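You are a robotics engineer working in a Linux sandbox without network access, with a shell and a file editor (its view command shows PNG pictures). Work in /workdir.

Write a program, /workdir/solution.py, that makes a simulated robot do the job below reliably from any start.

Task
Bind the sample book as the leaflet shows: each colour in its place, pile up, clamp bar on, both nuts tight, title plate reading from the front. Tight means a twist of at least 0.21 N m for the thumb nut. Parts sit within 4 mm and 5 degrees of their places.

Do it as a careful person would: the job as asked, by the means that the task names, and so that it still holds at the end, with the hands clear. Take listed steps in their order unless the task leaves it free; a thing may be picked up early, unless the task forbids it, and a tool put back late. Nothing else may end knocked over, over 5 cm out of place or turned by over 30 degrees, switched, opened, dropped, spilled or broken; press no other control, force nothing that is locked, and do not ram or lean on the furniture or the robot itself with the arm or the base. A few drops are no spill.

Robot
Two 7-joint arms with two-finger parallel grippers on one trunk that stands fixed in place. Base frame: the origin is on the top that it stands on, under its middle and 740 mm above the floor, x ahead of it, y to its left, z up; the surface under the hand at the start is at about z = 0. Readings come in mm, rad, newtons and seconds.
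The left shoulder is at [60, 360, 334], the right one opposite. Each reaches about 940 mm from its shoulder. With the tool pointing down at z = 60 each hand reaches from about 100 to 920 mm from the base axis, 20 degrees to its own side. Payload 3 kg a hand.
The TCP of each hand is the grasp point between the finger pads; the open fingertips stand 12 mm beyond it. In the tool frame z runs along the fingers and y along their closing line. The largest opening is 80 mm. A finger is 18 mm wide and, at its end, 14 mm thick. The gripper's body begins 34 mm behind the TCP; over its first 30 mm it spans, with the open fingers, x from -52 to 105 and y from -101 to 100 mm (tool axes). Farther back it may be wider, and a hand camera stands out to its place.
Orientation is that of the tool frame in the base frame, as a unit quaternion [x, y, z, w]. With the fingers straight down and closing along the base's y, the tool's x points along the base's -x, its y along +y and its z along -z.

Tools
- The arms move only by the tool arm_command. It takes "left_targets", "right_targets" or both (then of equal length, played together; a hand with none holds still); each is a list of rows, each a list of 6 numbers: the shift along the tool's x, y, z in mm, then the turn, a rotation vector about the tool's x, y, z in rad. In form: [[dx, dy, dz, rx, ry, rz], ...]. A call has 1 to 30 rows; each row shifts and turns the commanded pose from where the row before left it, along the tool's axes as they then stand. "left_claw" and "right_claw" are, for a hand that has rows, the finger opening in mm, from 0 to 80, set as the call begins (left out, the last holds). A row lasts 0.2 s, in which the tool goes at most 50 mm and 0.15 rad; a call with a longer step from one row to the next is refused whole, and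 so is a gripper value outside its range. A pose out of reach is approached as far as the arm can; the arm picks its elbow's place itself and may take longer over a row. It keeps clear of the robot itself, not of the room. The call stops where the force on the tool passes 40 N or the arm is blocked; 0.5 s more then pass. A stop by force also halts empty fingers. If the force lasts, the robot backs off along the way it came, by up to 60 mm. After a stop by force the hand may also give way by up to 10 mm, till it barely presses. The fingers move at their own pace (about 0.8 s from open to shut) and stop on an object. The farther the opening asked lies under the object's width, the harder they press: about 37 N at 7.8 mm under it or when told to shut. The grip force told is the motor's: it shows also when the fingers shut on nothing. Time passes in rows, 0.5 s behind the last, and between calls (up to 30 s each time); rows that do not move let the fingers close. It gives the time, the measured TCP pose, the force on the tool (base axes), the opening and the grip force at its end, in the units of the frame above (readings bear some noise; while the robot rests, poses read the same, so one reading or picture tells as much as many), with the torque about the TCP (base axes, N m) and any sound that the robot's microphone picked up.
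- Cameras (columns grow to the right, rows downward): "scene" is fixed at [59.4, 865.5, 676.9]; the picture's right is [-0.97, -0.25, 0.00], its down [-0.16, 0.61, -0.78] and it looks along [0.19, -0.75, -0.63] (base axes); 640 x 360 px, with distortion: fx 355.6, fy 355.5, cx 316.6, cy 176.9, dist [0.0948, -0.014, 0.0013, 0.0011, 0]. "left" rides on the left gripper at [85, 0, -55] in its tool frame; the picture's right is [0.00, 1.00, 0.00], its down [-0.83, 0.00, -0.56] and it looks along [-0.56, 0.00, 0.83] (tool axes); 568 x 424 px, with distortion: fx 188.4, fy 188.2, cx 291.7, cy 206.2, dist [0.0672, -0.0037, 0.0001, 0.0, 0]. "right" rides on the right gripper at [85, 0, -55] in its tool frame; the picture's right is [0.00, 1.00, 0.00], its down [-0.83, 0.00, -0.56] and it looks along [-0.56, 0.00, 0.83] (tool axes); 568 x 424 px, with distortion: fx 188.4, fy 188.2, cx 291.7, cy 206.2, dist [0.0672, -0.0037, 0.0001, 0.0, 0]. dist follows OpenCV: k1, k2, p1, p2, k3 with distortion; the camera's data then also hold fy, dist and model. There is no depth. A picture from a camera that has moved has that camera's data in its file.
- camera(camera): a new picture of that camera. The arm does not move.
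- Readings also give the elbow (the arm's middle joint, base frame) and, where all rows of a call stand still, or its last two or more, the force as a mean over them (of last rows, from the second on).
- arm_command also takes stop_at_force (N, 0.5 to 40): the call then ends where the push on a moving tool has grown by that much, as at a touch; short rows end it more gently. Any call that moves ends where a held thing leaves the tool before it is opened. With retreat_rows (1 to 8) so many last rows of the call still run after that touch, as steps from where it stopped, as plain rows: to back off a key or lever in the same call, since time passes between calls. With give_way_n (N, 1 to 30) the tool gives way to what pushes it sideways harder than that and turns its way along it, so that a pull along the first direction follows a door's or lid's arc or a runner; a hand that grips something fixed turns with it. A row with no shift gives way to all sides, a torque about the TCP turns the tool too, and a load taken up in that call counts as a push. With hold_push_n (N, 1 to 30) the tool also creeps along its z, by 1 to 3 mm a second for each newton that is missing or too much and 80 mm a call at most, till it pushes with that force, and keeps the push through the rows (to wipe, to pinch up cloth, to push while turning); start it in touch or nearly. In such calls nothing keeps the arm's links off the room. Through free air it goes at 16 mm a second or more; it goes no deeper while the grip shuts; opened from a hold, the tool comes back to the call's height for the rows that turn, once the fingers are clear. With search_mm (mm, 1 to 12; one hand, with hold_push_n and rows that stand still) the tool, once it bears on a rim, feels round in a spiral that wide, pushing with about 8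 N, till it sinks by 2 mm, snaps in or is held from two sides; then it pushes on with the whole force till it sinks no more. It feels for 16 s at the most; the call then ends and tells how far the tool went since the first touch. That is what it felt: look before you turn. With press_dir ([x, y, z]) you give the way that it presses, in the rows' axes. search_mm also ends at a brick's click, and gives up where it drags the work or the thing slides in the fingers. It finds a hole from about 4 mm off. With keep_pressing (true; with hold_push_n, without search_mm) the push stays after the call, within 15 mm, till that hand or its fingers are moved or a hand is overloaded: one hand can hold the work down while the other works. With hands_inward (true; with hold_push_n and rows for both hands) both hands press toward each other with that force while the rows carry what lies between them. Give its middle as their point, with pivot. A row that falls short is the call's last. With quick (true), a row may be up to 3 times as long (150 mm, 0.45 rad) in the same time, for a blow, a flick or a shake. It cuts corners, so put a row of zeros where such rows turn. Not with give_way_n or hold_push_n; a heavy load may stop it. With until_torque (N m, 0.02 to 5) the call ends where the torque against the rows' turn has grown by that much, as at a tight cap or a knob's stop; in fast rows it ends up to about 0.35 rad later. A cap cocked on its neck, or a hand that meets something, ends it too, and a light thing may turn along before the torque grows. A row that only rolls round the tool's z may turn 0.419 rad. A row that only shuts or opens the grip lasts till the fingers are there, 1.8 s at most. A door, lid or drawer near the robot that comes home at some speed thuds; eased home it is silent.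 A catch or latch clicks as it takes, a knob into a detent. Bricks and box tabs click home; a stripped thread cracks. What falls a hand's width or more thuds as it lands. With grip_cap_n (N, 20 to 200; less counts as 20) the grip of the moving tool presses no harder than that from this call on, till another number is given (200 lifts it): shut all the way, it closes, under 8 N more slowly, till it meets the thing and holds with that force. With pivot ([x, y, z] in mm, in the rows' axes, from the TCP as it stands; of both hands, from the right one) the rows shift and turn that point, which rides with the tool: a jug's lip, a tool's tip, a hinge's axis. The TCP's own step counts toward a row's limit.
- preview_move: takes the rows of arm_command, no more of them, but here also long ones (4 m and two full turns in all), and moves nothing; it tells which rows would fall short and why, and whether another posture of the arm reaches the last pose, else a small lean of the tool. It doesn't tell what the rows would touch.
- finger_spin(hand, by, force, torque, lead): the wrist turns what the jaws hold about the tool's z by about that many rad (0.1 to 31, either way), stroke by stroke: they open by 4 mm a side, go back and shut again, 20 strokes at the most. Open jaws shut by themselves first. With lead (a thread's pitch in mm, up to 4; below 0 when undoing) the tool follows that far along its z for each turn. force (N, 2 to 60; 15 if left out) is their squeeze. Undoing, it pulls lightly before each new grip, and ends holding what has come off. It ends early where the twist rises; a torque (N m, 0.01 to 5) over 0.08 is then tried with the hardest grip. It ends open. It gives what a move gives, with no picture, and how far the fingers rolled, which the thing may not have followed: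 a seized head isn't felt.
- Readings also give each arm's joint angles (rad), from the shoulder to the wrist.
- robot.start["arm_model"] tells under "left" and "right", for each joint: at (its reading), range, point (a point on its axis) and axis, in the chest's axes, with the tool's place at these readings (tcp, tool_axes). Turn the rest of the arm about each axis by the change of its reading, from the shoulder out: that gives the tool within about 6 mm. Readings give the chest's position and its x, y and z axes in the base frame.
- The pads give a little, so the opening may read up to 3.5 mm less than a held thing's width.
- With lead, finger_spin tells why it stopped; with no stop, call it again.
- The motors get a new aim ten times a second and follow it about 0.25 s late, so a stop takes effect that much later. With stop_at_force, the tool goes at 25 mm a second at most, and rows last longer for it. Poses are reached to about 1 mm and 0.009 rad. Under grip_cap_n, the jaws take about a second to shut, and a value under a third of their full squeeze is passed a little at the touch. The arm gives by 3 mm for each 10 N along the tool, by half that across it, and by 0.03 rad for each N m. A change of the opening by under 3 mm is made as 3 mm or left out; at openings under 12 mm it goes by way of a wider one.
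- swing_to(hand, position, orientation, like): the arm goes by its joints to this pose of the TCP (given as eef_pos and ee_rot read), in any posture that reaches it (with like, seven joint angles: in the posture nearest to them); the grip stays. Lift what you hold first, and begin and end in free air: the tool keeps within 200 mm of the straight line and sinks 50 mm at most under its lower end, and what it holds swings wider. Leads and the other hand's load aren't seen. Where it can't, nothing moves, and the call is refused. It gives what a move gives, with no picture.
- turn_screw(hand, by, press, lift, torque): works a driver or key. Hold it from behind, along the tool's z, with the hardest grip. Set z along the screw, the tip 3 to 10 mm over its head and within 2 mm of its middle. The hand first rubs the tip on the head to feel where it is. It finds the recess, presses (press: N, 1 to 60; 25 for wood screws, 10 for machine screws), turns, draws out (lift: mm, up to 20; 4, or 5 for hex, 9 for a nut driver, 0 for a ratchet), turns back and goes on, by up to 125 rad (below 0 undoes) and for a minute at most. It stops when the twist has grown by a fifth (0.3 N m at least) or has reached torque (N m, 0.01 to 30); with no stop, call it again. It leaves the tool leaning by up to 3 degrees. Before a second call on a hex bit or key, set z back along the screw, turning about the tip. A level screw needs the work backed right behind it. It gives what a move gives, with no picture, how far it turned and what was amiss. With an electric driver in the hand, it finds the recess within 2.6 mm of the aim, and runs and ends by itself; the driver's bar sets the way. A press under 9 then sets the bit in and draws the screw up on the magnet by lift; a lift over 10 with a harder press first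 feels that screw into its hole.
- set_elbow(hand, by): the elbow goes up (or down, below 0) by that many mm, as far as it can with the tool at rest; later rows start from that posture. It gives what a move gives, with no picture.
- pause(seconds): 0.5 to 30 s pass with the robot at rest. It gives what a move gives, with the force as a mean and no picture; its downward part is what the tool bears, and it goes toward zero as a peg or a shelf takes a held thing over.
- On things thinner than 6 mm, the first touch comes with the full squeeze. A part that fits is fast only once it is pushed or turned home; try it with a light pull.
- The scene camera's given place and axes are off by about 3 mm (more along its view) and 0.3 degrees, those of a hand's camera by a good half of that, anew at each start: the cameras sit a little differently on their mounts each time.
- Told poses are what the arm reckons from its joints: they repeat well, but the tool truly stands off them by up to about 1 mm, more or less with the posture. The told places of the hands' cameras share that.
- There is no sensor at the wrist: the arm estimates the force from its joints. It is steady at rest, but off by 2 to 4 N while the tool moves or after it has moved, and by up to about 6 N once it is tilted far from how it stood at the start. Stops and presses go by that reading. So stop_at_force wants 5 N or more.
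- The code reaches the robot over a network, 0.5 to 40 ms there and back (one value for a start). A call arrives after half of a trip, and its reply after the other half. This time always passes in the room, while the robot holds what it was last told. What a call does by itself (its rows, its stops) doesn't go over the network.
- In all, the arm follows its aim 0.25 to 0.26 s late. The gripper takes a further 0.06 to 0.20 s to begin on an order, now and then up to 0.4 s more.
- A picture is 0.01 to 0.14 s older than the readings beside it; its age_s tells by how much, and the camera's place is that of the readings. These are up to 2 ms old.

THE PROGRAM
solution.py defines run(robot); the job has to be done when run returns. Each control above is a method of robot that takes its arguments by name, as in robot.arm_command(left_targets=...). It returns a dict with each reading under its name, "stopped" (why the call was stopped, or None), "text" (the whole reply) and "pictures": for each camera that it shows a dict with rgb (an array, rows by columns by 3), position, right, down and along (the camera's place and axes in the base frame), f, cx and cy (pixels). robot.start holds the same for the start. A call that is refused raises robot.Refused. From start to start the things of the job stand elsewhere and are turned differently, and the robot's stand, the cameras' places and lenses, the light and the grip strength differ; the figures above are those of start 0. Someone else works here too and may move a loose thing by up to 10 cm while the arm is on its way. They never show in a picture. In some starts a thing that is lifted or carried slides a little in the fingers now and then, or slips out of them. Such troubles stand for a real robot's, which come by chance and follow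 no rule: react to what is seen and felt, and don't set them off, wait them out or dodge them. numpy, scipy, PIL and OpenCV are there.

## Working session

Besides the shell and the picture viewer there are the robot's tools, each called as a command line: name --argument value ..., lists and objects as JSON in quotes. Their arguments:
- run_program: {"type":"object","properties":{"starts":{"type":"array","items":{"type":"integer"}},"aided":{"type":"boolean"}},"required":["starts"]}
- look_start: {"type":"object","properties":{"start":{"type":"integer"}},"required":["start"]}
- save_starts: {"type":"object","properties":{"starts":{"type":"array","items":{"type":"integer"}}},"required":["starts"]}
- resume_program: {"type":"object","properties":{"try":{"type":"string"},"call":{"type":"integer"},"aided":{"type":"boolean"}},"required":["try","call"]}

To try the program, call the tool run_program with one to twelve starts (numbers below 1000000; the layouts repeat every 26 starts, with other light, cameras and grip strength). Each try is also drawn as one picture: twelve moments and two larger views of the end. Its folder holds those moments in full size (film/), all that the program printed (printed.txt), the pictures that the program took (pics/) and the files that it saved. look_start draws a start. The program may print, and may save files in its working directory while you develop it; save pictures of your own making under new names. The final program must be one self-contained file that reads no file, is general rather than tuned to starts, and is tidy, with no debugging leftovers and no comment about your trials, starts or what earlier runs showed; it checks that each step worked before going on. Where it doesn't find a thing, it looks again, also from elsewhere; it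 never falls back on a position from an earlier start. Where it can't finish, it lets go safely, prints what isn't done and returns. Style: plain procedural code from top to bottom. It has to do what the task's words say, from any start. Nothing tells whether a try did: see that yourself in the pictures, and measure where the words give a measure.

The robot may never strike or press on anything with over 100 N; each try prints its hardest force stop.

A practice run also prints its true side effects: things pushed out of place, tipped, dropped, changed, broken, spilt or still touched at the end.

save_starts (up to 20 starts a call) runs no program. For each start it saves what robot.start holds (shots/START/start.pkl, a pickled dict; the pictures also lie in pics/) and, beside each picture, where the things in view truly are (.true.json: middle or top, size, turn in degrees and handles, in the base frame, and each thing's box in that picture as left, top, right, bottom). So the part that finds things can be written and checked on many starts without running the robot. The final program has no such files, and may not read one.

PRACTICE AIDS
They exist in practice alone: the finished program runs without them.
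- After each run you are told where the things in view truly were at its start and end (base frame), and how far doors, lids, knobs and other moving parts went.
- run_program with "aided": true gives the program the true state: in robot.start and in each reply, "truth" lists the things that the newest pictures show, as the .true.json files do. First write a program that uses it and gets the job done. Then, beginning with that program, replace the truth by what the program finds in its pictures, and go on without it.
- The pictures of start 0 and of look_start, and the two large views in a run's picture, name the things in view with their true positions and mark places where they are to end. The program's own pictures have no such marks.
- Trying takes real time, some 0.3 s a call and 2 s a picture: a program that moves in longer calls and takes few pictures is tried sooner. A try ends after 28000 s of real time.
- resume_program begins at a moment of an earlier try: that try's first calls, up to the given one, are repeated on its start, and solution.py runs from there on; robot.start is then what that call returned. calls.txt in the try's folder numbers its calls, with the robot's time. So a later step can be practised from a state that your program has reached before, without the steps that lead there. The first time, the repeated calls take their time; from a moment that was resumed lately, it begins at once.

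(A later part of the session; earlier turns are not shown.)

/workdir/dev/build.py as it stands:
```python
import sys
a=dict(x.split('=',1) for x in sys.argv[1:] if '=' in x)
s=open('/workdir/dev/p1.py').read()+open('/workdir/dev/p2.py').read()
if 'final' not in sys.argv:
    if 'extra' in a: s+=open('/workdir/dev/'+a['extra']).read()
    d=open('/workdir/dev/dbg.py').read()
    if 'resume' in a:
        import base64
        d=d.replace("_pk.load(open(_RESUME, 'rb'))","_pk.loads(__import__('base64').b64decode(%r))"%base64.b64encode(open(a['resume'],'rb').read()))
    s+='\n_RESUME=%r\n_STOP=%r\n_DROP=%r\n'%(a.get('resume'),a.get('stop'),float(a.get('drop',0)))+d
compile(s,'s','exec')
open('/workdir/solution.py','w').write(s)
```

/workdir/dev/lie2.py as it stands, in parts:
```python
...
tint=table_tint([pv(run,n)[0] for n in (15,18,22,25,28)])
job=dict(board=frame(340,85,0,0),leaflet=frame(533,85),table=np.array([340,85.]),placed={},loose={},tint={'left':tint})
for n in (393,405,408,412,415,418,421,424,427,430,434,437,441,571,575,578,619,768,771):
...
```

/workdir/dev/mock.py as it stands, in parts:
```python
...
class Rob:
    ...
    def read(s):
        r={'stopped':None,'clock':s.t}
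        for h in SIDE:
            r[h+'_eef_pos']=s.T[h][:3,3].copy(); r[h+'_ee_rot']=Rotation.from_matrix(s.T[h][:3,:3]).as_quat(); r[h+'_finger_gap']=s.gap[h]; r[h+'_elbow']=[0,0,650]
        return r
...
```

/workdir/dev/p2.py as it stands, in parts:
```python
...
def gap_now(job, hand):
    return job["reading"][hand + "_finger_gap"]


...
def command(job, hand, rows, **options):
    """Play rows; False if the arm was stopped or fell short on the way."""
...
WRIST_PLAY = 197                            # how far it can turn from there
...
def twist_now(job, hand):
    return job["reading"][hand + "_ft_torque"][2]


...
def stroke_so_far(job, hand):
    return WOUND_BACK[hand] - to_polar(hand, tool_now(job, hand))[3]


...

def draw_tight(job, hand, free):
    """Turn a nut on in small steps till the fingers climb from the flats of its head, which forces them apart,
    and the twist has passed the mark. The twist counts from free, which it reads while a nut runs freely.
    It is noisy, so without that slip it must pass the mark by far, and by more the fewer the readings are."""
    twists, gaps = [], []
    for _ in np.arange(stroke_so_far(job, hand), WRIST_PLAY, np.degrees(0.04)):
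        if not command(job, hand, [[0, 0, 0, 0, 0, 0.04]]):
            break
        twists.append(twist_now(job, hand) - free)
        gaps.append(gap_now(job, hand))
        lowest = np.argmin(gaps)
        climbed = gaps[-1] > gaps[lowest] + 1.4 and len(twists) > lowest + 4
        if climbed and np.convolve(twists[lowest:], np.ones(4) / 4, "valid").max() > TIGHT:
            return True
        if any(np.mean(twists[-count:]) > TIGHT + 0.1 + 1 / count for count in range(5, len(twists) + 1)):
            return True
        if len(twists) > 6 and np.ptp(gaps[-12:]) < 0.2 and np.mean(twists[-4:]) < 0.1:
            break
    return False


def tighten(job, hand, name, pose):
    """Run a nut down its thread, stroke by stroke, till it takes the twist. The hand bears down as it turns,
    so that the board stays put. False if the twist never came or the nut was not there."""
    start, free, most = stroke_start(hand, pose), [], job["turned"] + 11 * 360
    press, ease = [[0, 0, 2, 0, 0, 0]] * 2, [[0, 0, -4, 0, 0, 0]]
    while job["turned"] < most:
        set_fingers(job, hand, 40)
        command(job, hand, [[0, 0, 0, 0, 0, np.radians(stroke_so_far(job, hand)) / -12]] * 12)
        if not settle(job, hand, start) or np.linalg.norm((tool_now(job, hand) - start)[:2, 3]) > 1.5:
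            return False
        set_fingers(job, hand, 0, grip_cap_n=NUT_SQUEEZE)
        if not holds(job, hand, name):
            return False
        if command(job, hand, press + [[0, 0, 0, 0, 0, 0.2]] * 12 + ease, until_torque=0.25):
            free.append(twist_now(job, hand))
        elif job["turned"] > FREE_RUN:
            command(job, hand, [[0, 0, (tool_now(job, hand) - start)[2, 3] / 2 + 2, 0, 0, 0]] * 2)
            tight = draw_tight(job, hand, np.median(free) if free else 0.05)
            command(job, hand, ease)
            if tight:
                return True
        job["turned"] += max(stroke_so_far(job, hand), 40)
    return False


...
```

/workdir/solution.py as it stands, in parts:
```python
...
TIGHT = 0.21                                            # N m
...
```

View /workdir/dev/a.png

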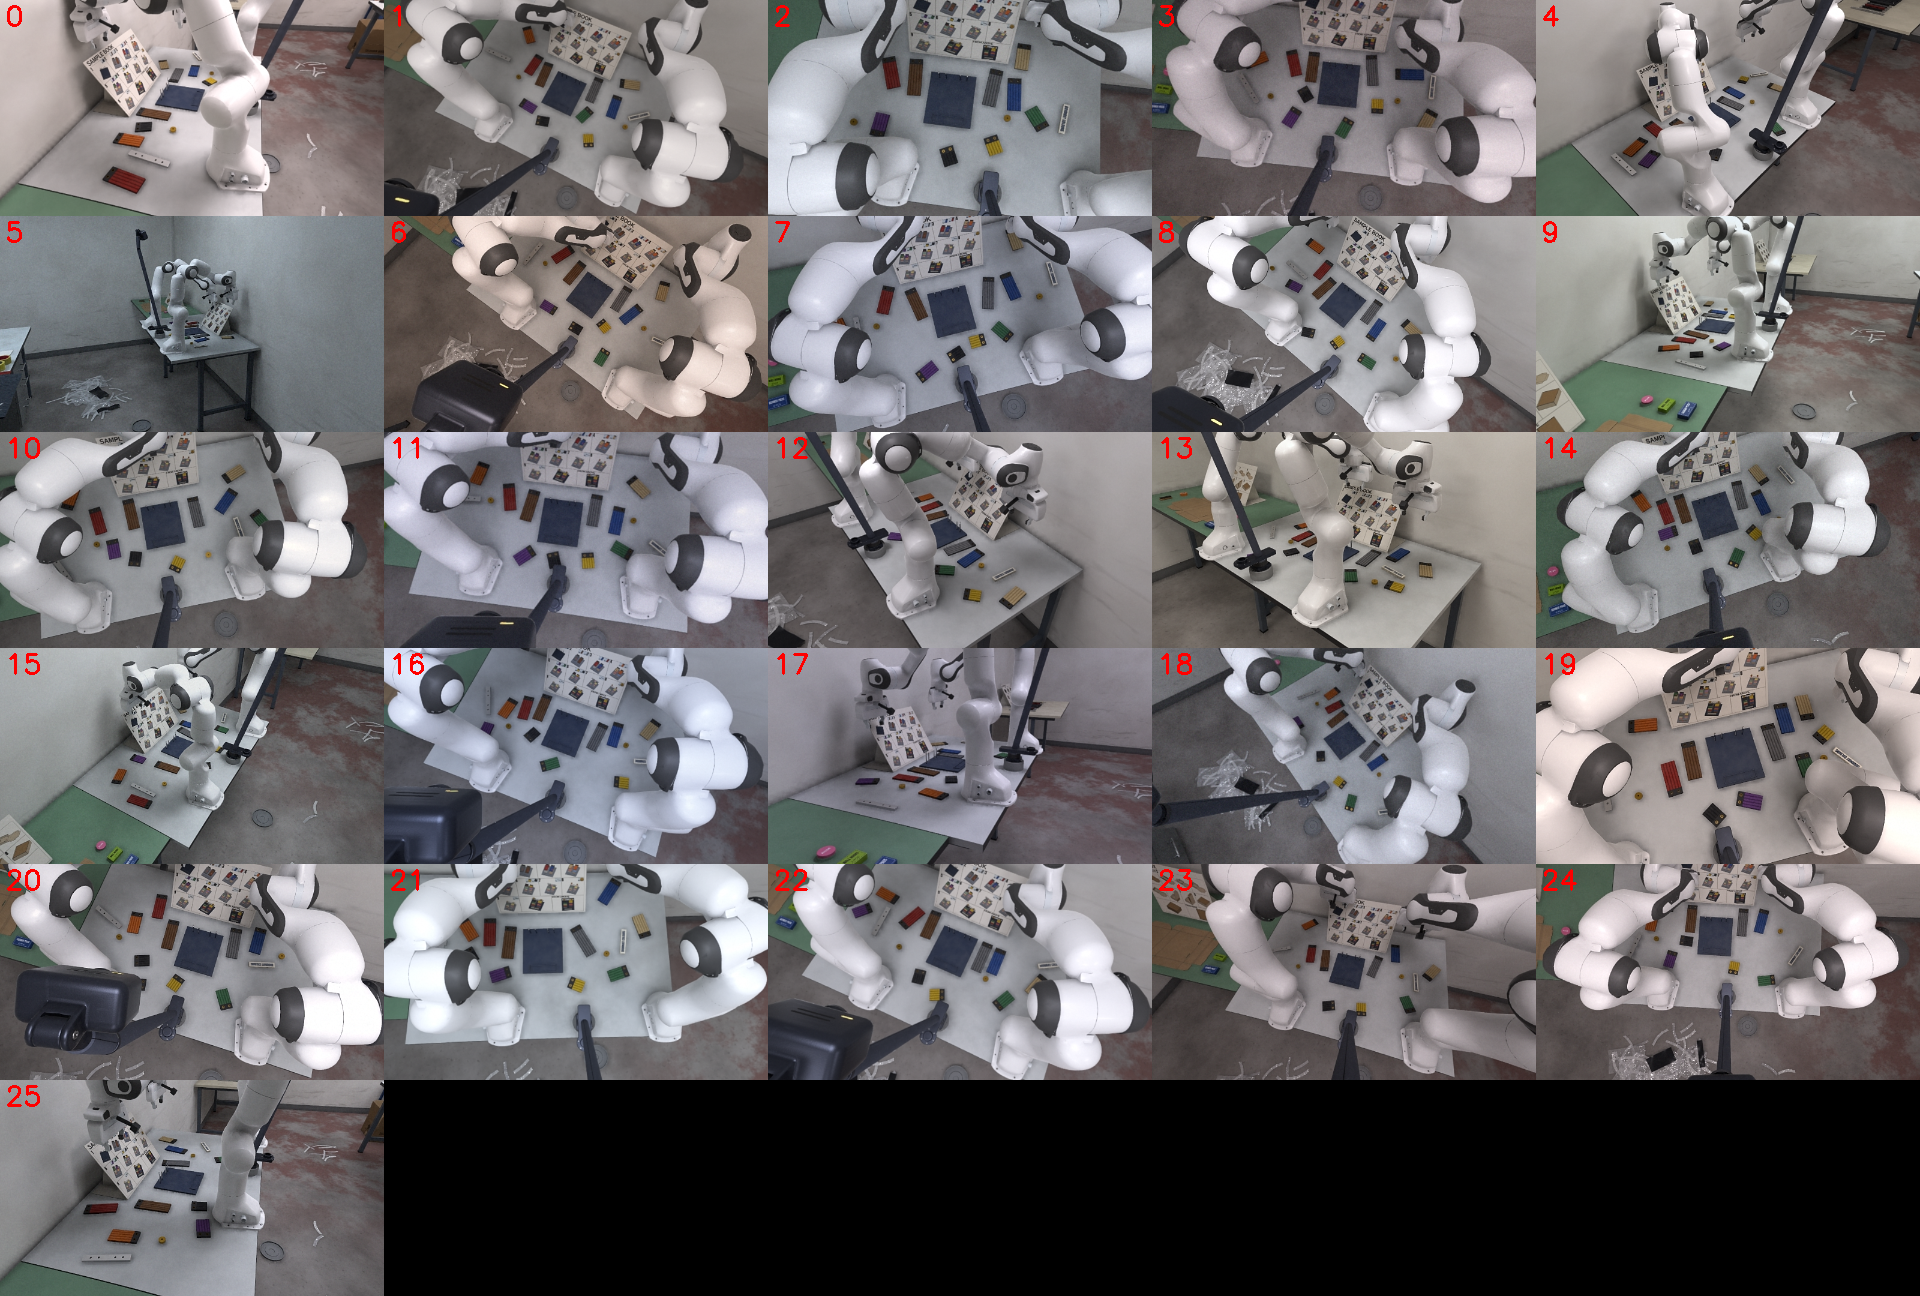

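run_program --starts '[19,23,15,24]' --aided true

```text
start 19: the program ran to its end; ended at 66 s after 33 calls; force stops 0; side effects: none; picture: runs/049_start19/film.png
truly, at the start (base frame, mm): grey swatch middle [367.0, -286.0, 5.0], turned -89.0 degrees; brown swatch middle [371.0, 54.0, 5.0], turned -91.0 degrees; red swatch middle [315.0, 144.0, 5.0], turned 94.0 degrees; blue swatch middle [460.0, -363.0, 5.0], turned -94.0 degrees; beige swatch middle [486.0, -462.0, 5.0], turned 85.0 degrees; orange swatch middle [571.0, 218.0, 5.0], turned -8.0 degrees; green swatch middle [241.0, -379.0, 5.0], turned -91.0 degrees; purple swatch middle [157.0, -125.0, 5.0], turned -26.0 degrees; black swatch middle [137.0, 16.0, 5.0], turned 124.0 degrees; yellow swatch middle [347.0, -494.0, 5.0], turned 28.0 degrees; clamp bar middle [335.0, 391.0, 5.0], turned -178.0 degrees; title plate middle [224.0, -539.0, 7.0], turned 32.0 degrees; thumb nut middle [277.0, 275.0, 8.0], turned -100.0 degrees; thumb nut middle [247.0, -454.0, 8.0], turned 66.0 degrees; leaflet middle [624.0, -105.0, 133.0], turned -90.0 degrees; sample board middle [340.0, -115.0, 39.0], turned -90.0 degrees
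truly, at the end (base frame, mm): grey swatch middle [367.0, -286.0, 5.0], turned -89.0 degrees; brown swatch middle [371.0, 54.0, 5.0], turned -91.0 degrees; red swatch middle [315.0, 144.0, 5.0], turned 94.0 degrees; blue swatch middle [460.0, -363.0, 5.0], turned -94.0 degrees; beige swatch middle [486.0, -462.0, 5.0], turned 85.0 degrees; orange swatch middle [571.0, 218.0, 5.0], turned -8.0 degrees; green swatch middle [241.0, -379.0, 5.0], turned -91.0 degrees; purple swatch middle [157.0, -125.0, 5.0], turned -26.0 degrees; black swatch middle [137.0, 16.0, 5.0], turned 124.0 degrees; yellow swatch middle [347.0, -494.0, 5.0], turned 28.0 degrees; clamp bar middle [335.0, 391.0, 5.0], turned -178.0 degrees; title plate middle [224.0, -539.0, 7.0], turned 32.0 degrees; thumb nut middle [277.0, 275.0, 8.0], turned -100.0 degrees; green packet middle [220.0, 698.0, 9.0], turned -93.0 degrees; blue packet middle [130.0, 698.0, 9.0], turned -88.0 degrees
[(None, -2.854, None, -0.386), (None, 1.182, None, -0.384), (None, -2.852, None, -1.016), (None, 1.182, None, -1.007)] clock: 65.9
left_eef_pos: [248.5, 712.7, 340.2]
left_ee_rot: [-0.514, 0.858, 0.001, 0.001]
left_wrist_force: [-0.5, -0.2, -0.3]
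left_ft_torque: [0.13, -0.11, -0.07]
left_finger_gap: 80.0
left_grip_for

start 23: the program ran to its end; ended at 65 s after 32 calls; force stops 0; side effects: none; picture: runs/049_start23/film.png
truly, at the start (base frame, mm): grey swatch middle [412.0, -81.0, 5.0], turned -102.0 degrees; brown swatch middle [375.0, 249.0, 5.0], turned 101.0 degrees; red swatch middle [401.0, 357.0, 5.0], turned -78.0 degrees; blue swatch middle [546.0, -197.0, 5.0], turned -83.0 degrees; beige swatch middle [454.0, -427.0, 5.0], turned 57.0 degrees; orange swatch middle [644.0, 451.0, 5.0], turned -132.0 degrees; green swatch middle [213.0, -297.0, 5.0], turned 117.0 degrees; black swatch middle [89.0, 138.0, 5.0], turned -160.0 degrees; yellow swatch middle [116.0, -48.0, 5.0], turned 100.0 degrees; clamp bar middle [370.0, 584.0, 5.0], turned -64.0 degrees; title plate middle [362.0, -334.0, 7.0], turned 5.0 degrees; thumb nut middle [284.0, 402.0, 8.0], turned -124.0 degrees; thumb nut middle [378.0, -250.0, 8.0], turned -126.0 degrees; leaflet middle [625.0, 76.0, 133.0], turned -90.0 degrees; sample board middle [340.0, 85.0, 39.0], turned -90.0 degrees
truly, at the end (base frame, mm): grey swatch middle [412.0, -81.0, 5.0], turned -102.0 degrees; brown swatch middle [375.0, 249.0, 5.0], turned 101.0 degrees; red swatch middle [401.0, 357.0, 5.0], turned -78.0 degrees; blue swatch middle [546.0, -197.0, 5.0], turned -83.0 degrees; beige swatch middle [454.0, -427.0, 5.0], turned 57.0 degrees; orange swatch middle [644.0, 451.0, 5.0], turned -132.0 degrees; green swatch middle [213.0, -297.0, 5.0], turned 117.0 degrees; black swatch middle [89.0, 138.0, 5.0], turned -160.0 degrees; yellow swatch middle [116.0, -48.0, 5.0], turned 100.0 degrees; clamp bar middle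 [370.0, 584.0, 5.0], turned -64.0 degrees; title plate middle [362.0, -334.0, 7.0], turned 5.0 degrees; thumb nut middle [284.0, 402.0, 8.0], turned -124.0 degrees; thumb nut middle [378.0, -250.0, 8.0], turned -126.0 degrees
truly, parts that move: kit box inner wall turns from 90 (shut) to 0 (open) degrees: -0 at the start, -0 to -0 on the way, -0 at the end
[(None, -2.852, None, -0.572), (None, 1.164, None, -0.567), (None, -2.855, None, -0.641), (None, 1.18, None, -0.634)] clock: 64.5
left_eef_pos: [248.1, 713.5, 340.6]
left_ee_rot: [-0.511, 0.859, 0.001, 0.0]
left_wrist_force: [-0.3, -0.3, -1.4]
left_ft_torque: [0.06, 0.0, -0.09]
left_finger_gap: 80.0
left_grip_force:

start 15: the program ran to its end; ended at 62 s after 32 calls; force stops 0; side effects: none; picture: runs/049_start15/film.png
truly, at the start (base frame, mm): grey swatch middle [396.0, -80.0, 5.0], turned -99.0 degrees; brown swatch middle [331.0, 282.0, 5.0], turned -83.0 degrees; red swatch middle [317.0, 586.0, 5.0], turned 98.0 degrees; blue swatch middle [436.0, -169.0, 5.0], turned -87.0 degrees; beige swatch middle [601.0, -316.0, 5.0], turned -122.0 degrees; orange swatch middle [544.0, 496.0, 5.0], turned 20.0 degrees; green swatch middle [200.0, -246.0, 5.0], turned -89.0 degrees; purple swatch middle [539.0, 315.0, 5.0], turned -83.0 degrees; black swatch middle [127.0, 145.0, 5.0], turned 125.0 degrees; yellow swatch middle [131.0, -39.0, 5.0], turned 87.0 degrees; clamp bar middle [350.0, 510.0, 5.0], turned 0.0 degrees; title plate middle [246.0, -379.0, 7.0], turned -73.0 degrees; thumb nut middle [265.0, 410.0, 8.0], turned 51.0 degrees; leaflet middle [623.0, 43.0, 133.0], turned -91.0 degrees; sample board middle [340.0, 85.0, 39.0], turned -90.0 degrees
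truly, at the end (base frame, mm): grey swatch middle [396.0, -80.0, 5.0], turned -99.0 degrees; brown swatch middle [331.0, 282.0, 5.0], turned -83.0 degrees; red swatch middle [317.0, 586.0, 5.0], turned 98.0 degrees; blue swatch middle [436.0, -169.0, 5.0], turned -87.0 degrees; beige swatch middle [601.0, -316.0, 5.0], turned -122.0 degrees; orange swatch middle [544.0, 496.0, 5.0], turned 20.0 degrees; purple swatch middle [539.0, 315.0, 5.0], turned -83.0 degrees; yellow swatch middle [131.0, -39.0, 5.0], turned 87.0 degrees; clamp bar middle [350.0, 510.0, 5.0], turned 0.0 degrees; thumb nut middle [265.0, 410.0, 8.0], turned 51.0 degrees; thumb nut middle [332.0, -182.0, 8.0], turned 109.0 degrees; green packet middle [220.0, 898.0, 9.0], turned -93.0 degrees; pink tin middle [310.0, 898.0, 9.0], turned -90.0 degrees; blue packet middle [130.0, 898.0, 9.0], turned -88.0 degrees; kit box inner wall middle [240.0, 1002.0, 2.0], turned to -0.0 degrees (shut 90.0, open 0.0)
truly, parts that move: kit box inner wall turns from 90 (shut) to 0 (open) degrees: -0 at the start, -0 to -0 on the way, -0 at the end
[(None, -2.861, None, -0.546), (None, 1.182, None, -0.548), (None, -2.859, None, -0.552), (None, 1.183, None, -0.532)] clock: 62.1
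left_eef_pos: [248.0, 713.9, 339.5]
left_ee_rot: [-0.512, 0.859, -0.001, 0.0]
left_wrist_force: [-0.7, 2.1, -1.1]
left_ft_torque: [-0.2, -0.07, -0.09]
left_finger_gap: 80.1
left_grip_force

start 24: the program ran to its end; ended at 64 s after 32 calls; force stops 0; side effects: none; picture: runs/049_start24/film.png
truly, at the start (base frame, mm): grey swatch middle [430.0, -67.0, 5.0], turned -91.0 degrees; brown swatch middle [433.0, 229.0, 5.0], turned -92.0 degrees; red swatch middle [536.0, 362.0, 5.0], turned 88.0 degrees; blue swatch middle [444.0, -174.0, 5.0], turned -102.0 degrees; beige swatch middle [595.0, -332.0, 5.0], turned -4.0 degrees; orange swatch middle [406.0, 449.0, 5.0], turned -98.0 degrees; green swatch middle [105.0, -218.0, 5.0], turned -170.0 degrees; purple swatch middle [193.0, 329.0, 5.0], turned -103.0 degrees; black swatch middle [303.0, 247.0, 5.0], turned -5.0 degrees; yellow swatch middle [164.0, -32.0, 5.0], turned 82.0 degrees; clamp bar middle [242.0, 539.0, 5.0], turned -20.0 degrees; title plate middle [254.0, -373.0, 7.0], turned -32.0 degrees; thumb nut middle [303.0, 415.0, 8.0], turned 148.0 degrees; thumb nut middle [390.0, -283.0, 8.0], turned -156.0 degrees; leaflet middle [629.0, 85.0, 133.0], turned -90.0 degrees; sample board middle [340.0, 85.0, 39.0], turned -90.0 degrees
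truly, at the end (base frame, mm): grey swatch middle [430.0, -67.0, 5.0], turned -91.0 degrees; brown swatch middle [433.0, 229.0, 5.0], turned -92.0 degrees; red swatch middle [536.0, 362.0, 5.0], turned 88.0 degrees; blue swatch middle [444.0, -174.0, 5.0], turned -102.0 degrees; beige swatch middle [595.0, -332.0, 5.0], turned -4.0 degrees; orange swatch middle [406.0, 449.0, 5.0], turned -98.0 degrees; green swatch middle [105.0, -218.0, 5.0], turned -170.0 degrees; purple swatch middle [193.0, 329.0, 5.0], turned -103.0 degrees; black swatch middle [303.0, 247.0, 5.0], turned -5.0 degrees; yellow swatch middle [164.0, -32.0, 5.0], turned 82.0 degrees; clamp bar middle [242.0, 539.0, 5.0], turned -20.0 degrees; title plate middle [254.0, -373.0, 7.0], turned -32.0 degrees; thumb nut middle [303.0, 415.0, 8.0], turned 148.0 degrees; thumb nut middle [390.0, -283.0, 8.0], turned -156.0 degrees; green packet middle [220.0, 898.0, 9.0], turned -93.0 degrees; pink tin middle [310.0, 898.0, 9.0], turned -90.0 degrees
truly, parts that move: kit box inner wall turns from 90 (shut) to 0 (open) degrees: -0 at the start, -0 to -0 on the way, -0 at the end
[(None, -2.855, None, -0.597), (None, 1.176, None, -0.595), (None, -2.854, None, -0.496), (None, 1.187, None, -0.489)] clock: 63.9
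left_eef_pos: [248.0, 713.6, 340.4]
left_ee_rot: [-0.519, 0.855, -0.002, -0.002]
left_wrist_force: [0.9, 2.2, -1.2]
left_ft_torque: [-0.27, 0.13, -0.12]
left_finger_gap: 79.9
left_grip_for
```

```bash
cd /workdir; python3 - <<'E'
p='/workdir/dev/p2.py'; s=open(p).read()
old=s[s.index('def draw_tight('):s.index('def tighten(')]
new='''def draw_tight(job, hand, free):
    """Turn a nut on in small steps till the fingers climb from the flats of its head, which forces them apart,
    and the twist has passed the mark. The twist counts from free, which it reads while a nut runs freely.
    It is noisy, so without that slip it must pass the mark by far, and by more the fewer the readings are.
    Returns the twist that the nut took, or None."""
    twists, gaps = [], []
    for _ in np.arange(stroke_so_far(job, hand), WRIST_PLAY, np.degrees(0.04)):
        if not command(job, hand, [[0, 0, 0, 0, 0, 0.04]]):
            break
        twists.append(twist_now(job, hand) - free)
        gaps.append(gap_now(job, hand))
        peak = max((np.mean(twists[first:first + 4]) for first in range(np.argmin(gaps), len(twists) - 3)), default=0)
        by_far = any(np.mean(twists[-count:]) > TIGHT + 0.1 + 1 / count for count in range(5, len(twists) + 1))
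        if peak > TIGHT and (gaps[-1] > min(gaps) + 1.4 or by_far):
            return peak
        if len(twists) > 6 and np.ptp(gaps[-12:]) < 0.2 and np.mean(twists[-4:]) < 0.1:
            break
    return None


'''
s=s.replace(old,new)
s=s.replace('''            tight = draw_tight(job, hand, np.median(free) if free else 0.05)
            command(job, hand, ease)
            if tight:
                return True
''','''            twist = draw_tight(job, hand, np.median(free) if free else 0.05)
            command(job, hand, ease)
            if twist is not None:
                print(f"The {name} took a twist of about {twist:.2f} N m.")
                return True
''')
open(p,'w').write(s)
E
python3 dev/build.py final; awk 'length>128' solution.py; python3 -m pyflakes solution.py; grep -n "TIGHT =" solution.py; sed -n '/^WOUND_BACK/,/^# -* the job/p' solution.py; head -5 runs/043_start150/calls.txt; cd dev; OMP_NUM_THREADS=1 timeout 400 python3 mock.py "[0]" | tail -5
```

```text
22:TIGHT = 0.21                                            # N m
WOUND_BACK = {"left": 30, "right": 95}      # the wrist's turn where a stroke begins
WRIST_PLAY = 197                            # how far it can turn from there
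FREE_RUN = 4.6 * 360                        # a nut takes more turning than this to reach the bar
NUT_SQUEEZE = 26                            # N; the fingers slip round the head at about 0.015 N m for each N


def twist_now(job, hand):
    return job["reading"][hand + "_ft_torque"][2]


def stroke_start(hand, nut, above=0):
    """The tool round a nut on its post, with the wrist wound back."""
    return from_polar(hand, (*to_polar(hand, nut)[:2], BAR_SEAT + 30 + above, WOUND_BACK[hand], 0))


def stroke_so_far(job, hand):
    return WOUND_BACK[hand] - to_polar(hand, tool_now(job, hand))[3]


def come_round(job, name):
    """Bring open fingers down round a nut that is on its post. Returns the hand, or None."""
    for hand in SIDE:
        park(job, other(hand))
        if travel(job, hand, stroke_start(hand, place_of(job, name), 40)):
            set_fingers(job, hand, 44)
            if shift(job, hand, (0, 0, -40), 5, stop_at_force=7):
                return hand
            let_go(job, hand, 44)
    return None


def draw_tight(job, hand, free):
    """Turn a nut on in small steps till the fingers climb from the flats of its head, which forces them apart,
    and the twist has passed the mark. The twist counts from free, which it reads while a nut runs freely.
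    It is noisy, so without that slip it must pass the mark by far, and by more the fewer the readings are.
    Returns the twist that the nut took, or None."""
    twists, gaps = [], []
    for _ in np.arange(stroke_so_far(job, hand), WRIST_PLAY, np.degrees(0.04)):
        if not command(job, hand, [[0, 0, 0, 0, 0, 0.04]]):
            break
        twists.append(twist_now(job, hand) - free)
        gaps.append(gap_now(job, hand))
        peak = max((np.mean(twists[first:first + 4]) for first in range(np.argmin(gaps), len(twists) - 3)), default=0)
        by_far = any(np.mean(twists[-count:]) > TIGHT + 0.1 + 1 / count for count in range(5, len(twists) + 1))
        if peak > TIGHT and (gaps[-1] > min(gaps) + 1.4 or by_far):
            return peak
        if len(twists) > 6 and np.ptp(gaps[-12:]) < 0.2 and np.mean(twists[-4:]) < 0.1:
            break
    return None


def tighten(job, hand, name, pose):
    """Run a nut down its thread, stroke by stroke, till it takes the twist. The hand bears down as it turns,
    so that the board stays put. False if the twist never came or the nut was not there."""
    start, free, most = stroke_start(hand, pose), [], job["turned"] + 11 * 360
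    press, ease = [[0, 0, 2, 0, 0, 0]] * 2, [[0, 0, -4, 0, 0, 0]]
    while job["turned"] < most:
        set_fingers(job, hand, 40)
        command(job, hand, [[0, 0, 0, 0, 0, np.radians(stroke_so_far(job, hand)) / -12]] * 12)
        if not settle(job, hand, start) or np.linalg.norm((tool_now(job, hand) - start)[:2, 3]) > 1.5:
            return False
        set_fingers(job, hand, 0, grip_cap_n=NUT_SQUEEZE)
        if not holds(job, hand, name):
            return False
        if command(job, hand, press + [[0, 0, 0, 0, 0, 0.2]] * 12 + ease, until_torque=0.25):
            free.append(twist_now(job, hand))
        elif job["turned"] > FREE_RUN:
            command(job, hand, [[0, 0, (tool_now(job, hand) - start)[2, 3] / 2 + 2, 0, 0, 0]] * 2)
            twist = draw_tight(job, hand, np.median(free) if free else 0.05)
            command(job, hand, ease)
            if twist is not None:
                print(f"The {name} took a twist of about {twist:.2f} N m.")
                return True
        job["turned"] += max(stroke_so_far(job, hand), 40)
    return False


# ---------------------------------------------------------------- the job
1 0.9 s arm_command
2 1.7 s arm_command
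3 2.4 s arm_command
4 3.7 s arm_command
5 4.5 s arm_command
python3.13: No module named pyflakes
multiprocessing.pool.RemoteTraceback: 
"""
Traceback (most recent call last):
  File "/workdir/dev/mock.py", line 65, in one
    ok=fit_part(job,name)
  File "<string>", line 1072, in fit_part
  File "<string>", line 700, in take
  File "/workdir/dev/mock.py", line 31, in reach_for
    p=_rf(job,name,h); W['seen']=False; W['shove']=None
  File "<string>", line 658, in reach_for
  File "<string>", line 253, in park
  File "<string>", line 253, in <genexpr>
KeyError: 'left_joint angles'
"""

The above exception was the direct cause of the following exception:

Traceback (most recent call last):
  File "/workdir/dev/mock.py", line 73, in <module>
    for r in P.imap(one,[(s,k) for k in seeds for s in Ls]): print(r,flush=True)
             ~~~~~~^^^^^^^^^^^^^^^^^^^^^^^^^^^^^^^^^^^^^^^^
KeyError: 'left_joint angles'
```

```bash
cd /workdir/dev; grep -n "_elbow\|tint=" mock.py | cut -c1-260
```

```text
10:            r[h+'_eef_pos']=s.T[h][:3,3].copy(); r[h+'_ee_rot']=Rotation.from_matrix(s.T[h][:3,:3]).as_quat(); r[h+'_finger_gap']=s.gap[h]; r[h+'_elbow']=[0,0,650]
```

```bash
cd /workdir/dev; sed -i "s/r\[h+'_elbow'\]=\[0,0,650\]/r[h+'_elbow']=[0,0,650]; r[h+'_joint angles']=[0]*7/" mock.py; grep -n "job *= *dict\|job=dict" mock.py | cut -c1-200; sed -i "s/job=dict(/job=dict(posture={},/" mock.py; OMP_NUM_THREADS=1 timeout 400 python3 mock.py "[0]" | tail -26 | cut -c1-120; cd ..; python3 dev/build.py final; cp solution.py dev/final_050.py
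```

```text
multiprocessing.pool.RemoteTraceback: 
"""
Traceback (most recent call last):
  File "/workdir/dev/mock.py", line 65, in one
    ok=fit_part(job,name)
  File "<string>", line 1072, in fit_part
  File "<string>", line 700, in take
  File "/workdir/dev/mock.py", line 31, in reach_for
    p=_rf(job,name,h); W['seen']=False; W['shove']=None
  File "<string>", line 658, in reach_for
  File "<string>", line 254, in park
KeyError: 'posture'
"""

The above exception was the direct cause of the following exception:

Traceback (most recent call last):
  File "/workdir/dev/mock.py", line 73, in <module>
    for r in P.imap(one,[(s,k) for k in seeds for s in Ls]): print(r,flush=True)
             ~~~~~~^^^^^^^^^^^^^^^^^^^^^^^^^^^^^^^^^^^^^^^^
KeyError: 'posture'
```

```bash
cd /workdir/dev; sed -i "s/^\( *\)ok=fit_part(job,name)/\1job.setdefault('posture',{}); ok=fit_part(job,name)/" mock.py; OMP_NUM_THREADS=1 timeout 400 python3 mock.py "[0]" | tail -26 | cut -c1-120; cd ..; cmp solution.py dev/final_050.py
```

```text
L0/0 3s 
L1/0 2s 
L2/0 3s purple(201,450,y175): l lay(354,510) l | first(198,551,y-95): l lay(240,637) l
L3/0 3s 
L4/0 2s 
L5/0 33s beige(592,-254,y-17): shoverO(569,-331) r
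L6/0 3s first(337,415,y148): l lay(386,412) l
L7/0 5s second(307,-440,y-108): r lay(379,-445) r | title(404,-530,y-2): r lay(401,-491) r
L8/0 2s 
L9/0 10s purple(198,341,y67): shover(187,296) r
L10/0 2s 
L11/0 4s first(350,381,y103): l lay(390,377) l | title(218,-439,y-124): r lay(379,-445) r
L12/0 2s 
L13/0 3s second(272,-429,y163): r lay(337,-540) r
L14/0 4s second(212,-423,y81): r lay(368,-478) r | title(435,-548,y19): r lay(448,-557) r
L15/0 14s first(265,410,y51): r lay(182,94) r | title(246,-379,y-73): shovel(294,-364) l
L16/0 19s yellow(194,-272,y103): shovel(199,-206) l
L17/0 4s grey(384,-56,y0): r lay(634,-390) r
L18/0 3s purple(157,486,y-93): l lay(178,668) l
L19/0 3s second(247,-454,y66): r lay(354,-510) r
L20/0 3s 
L21/0 14s purple(230,385,y-73): shover(270,407) l | first(224,523,y87): l lay(293,593) l
L22/0 27s yellow(106,57,y-65): shover(151,78) r
L23/0 3s purple(159,449,y100): l lay(386,412) l | first(284,402,y-124): l lay(386,412) l
L24/0 3s first(303,415,y148): l lay(379,445) l
L25/0 28s red(618,482,y19): shovel(602,529) l
```

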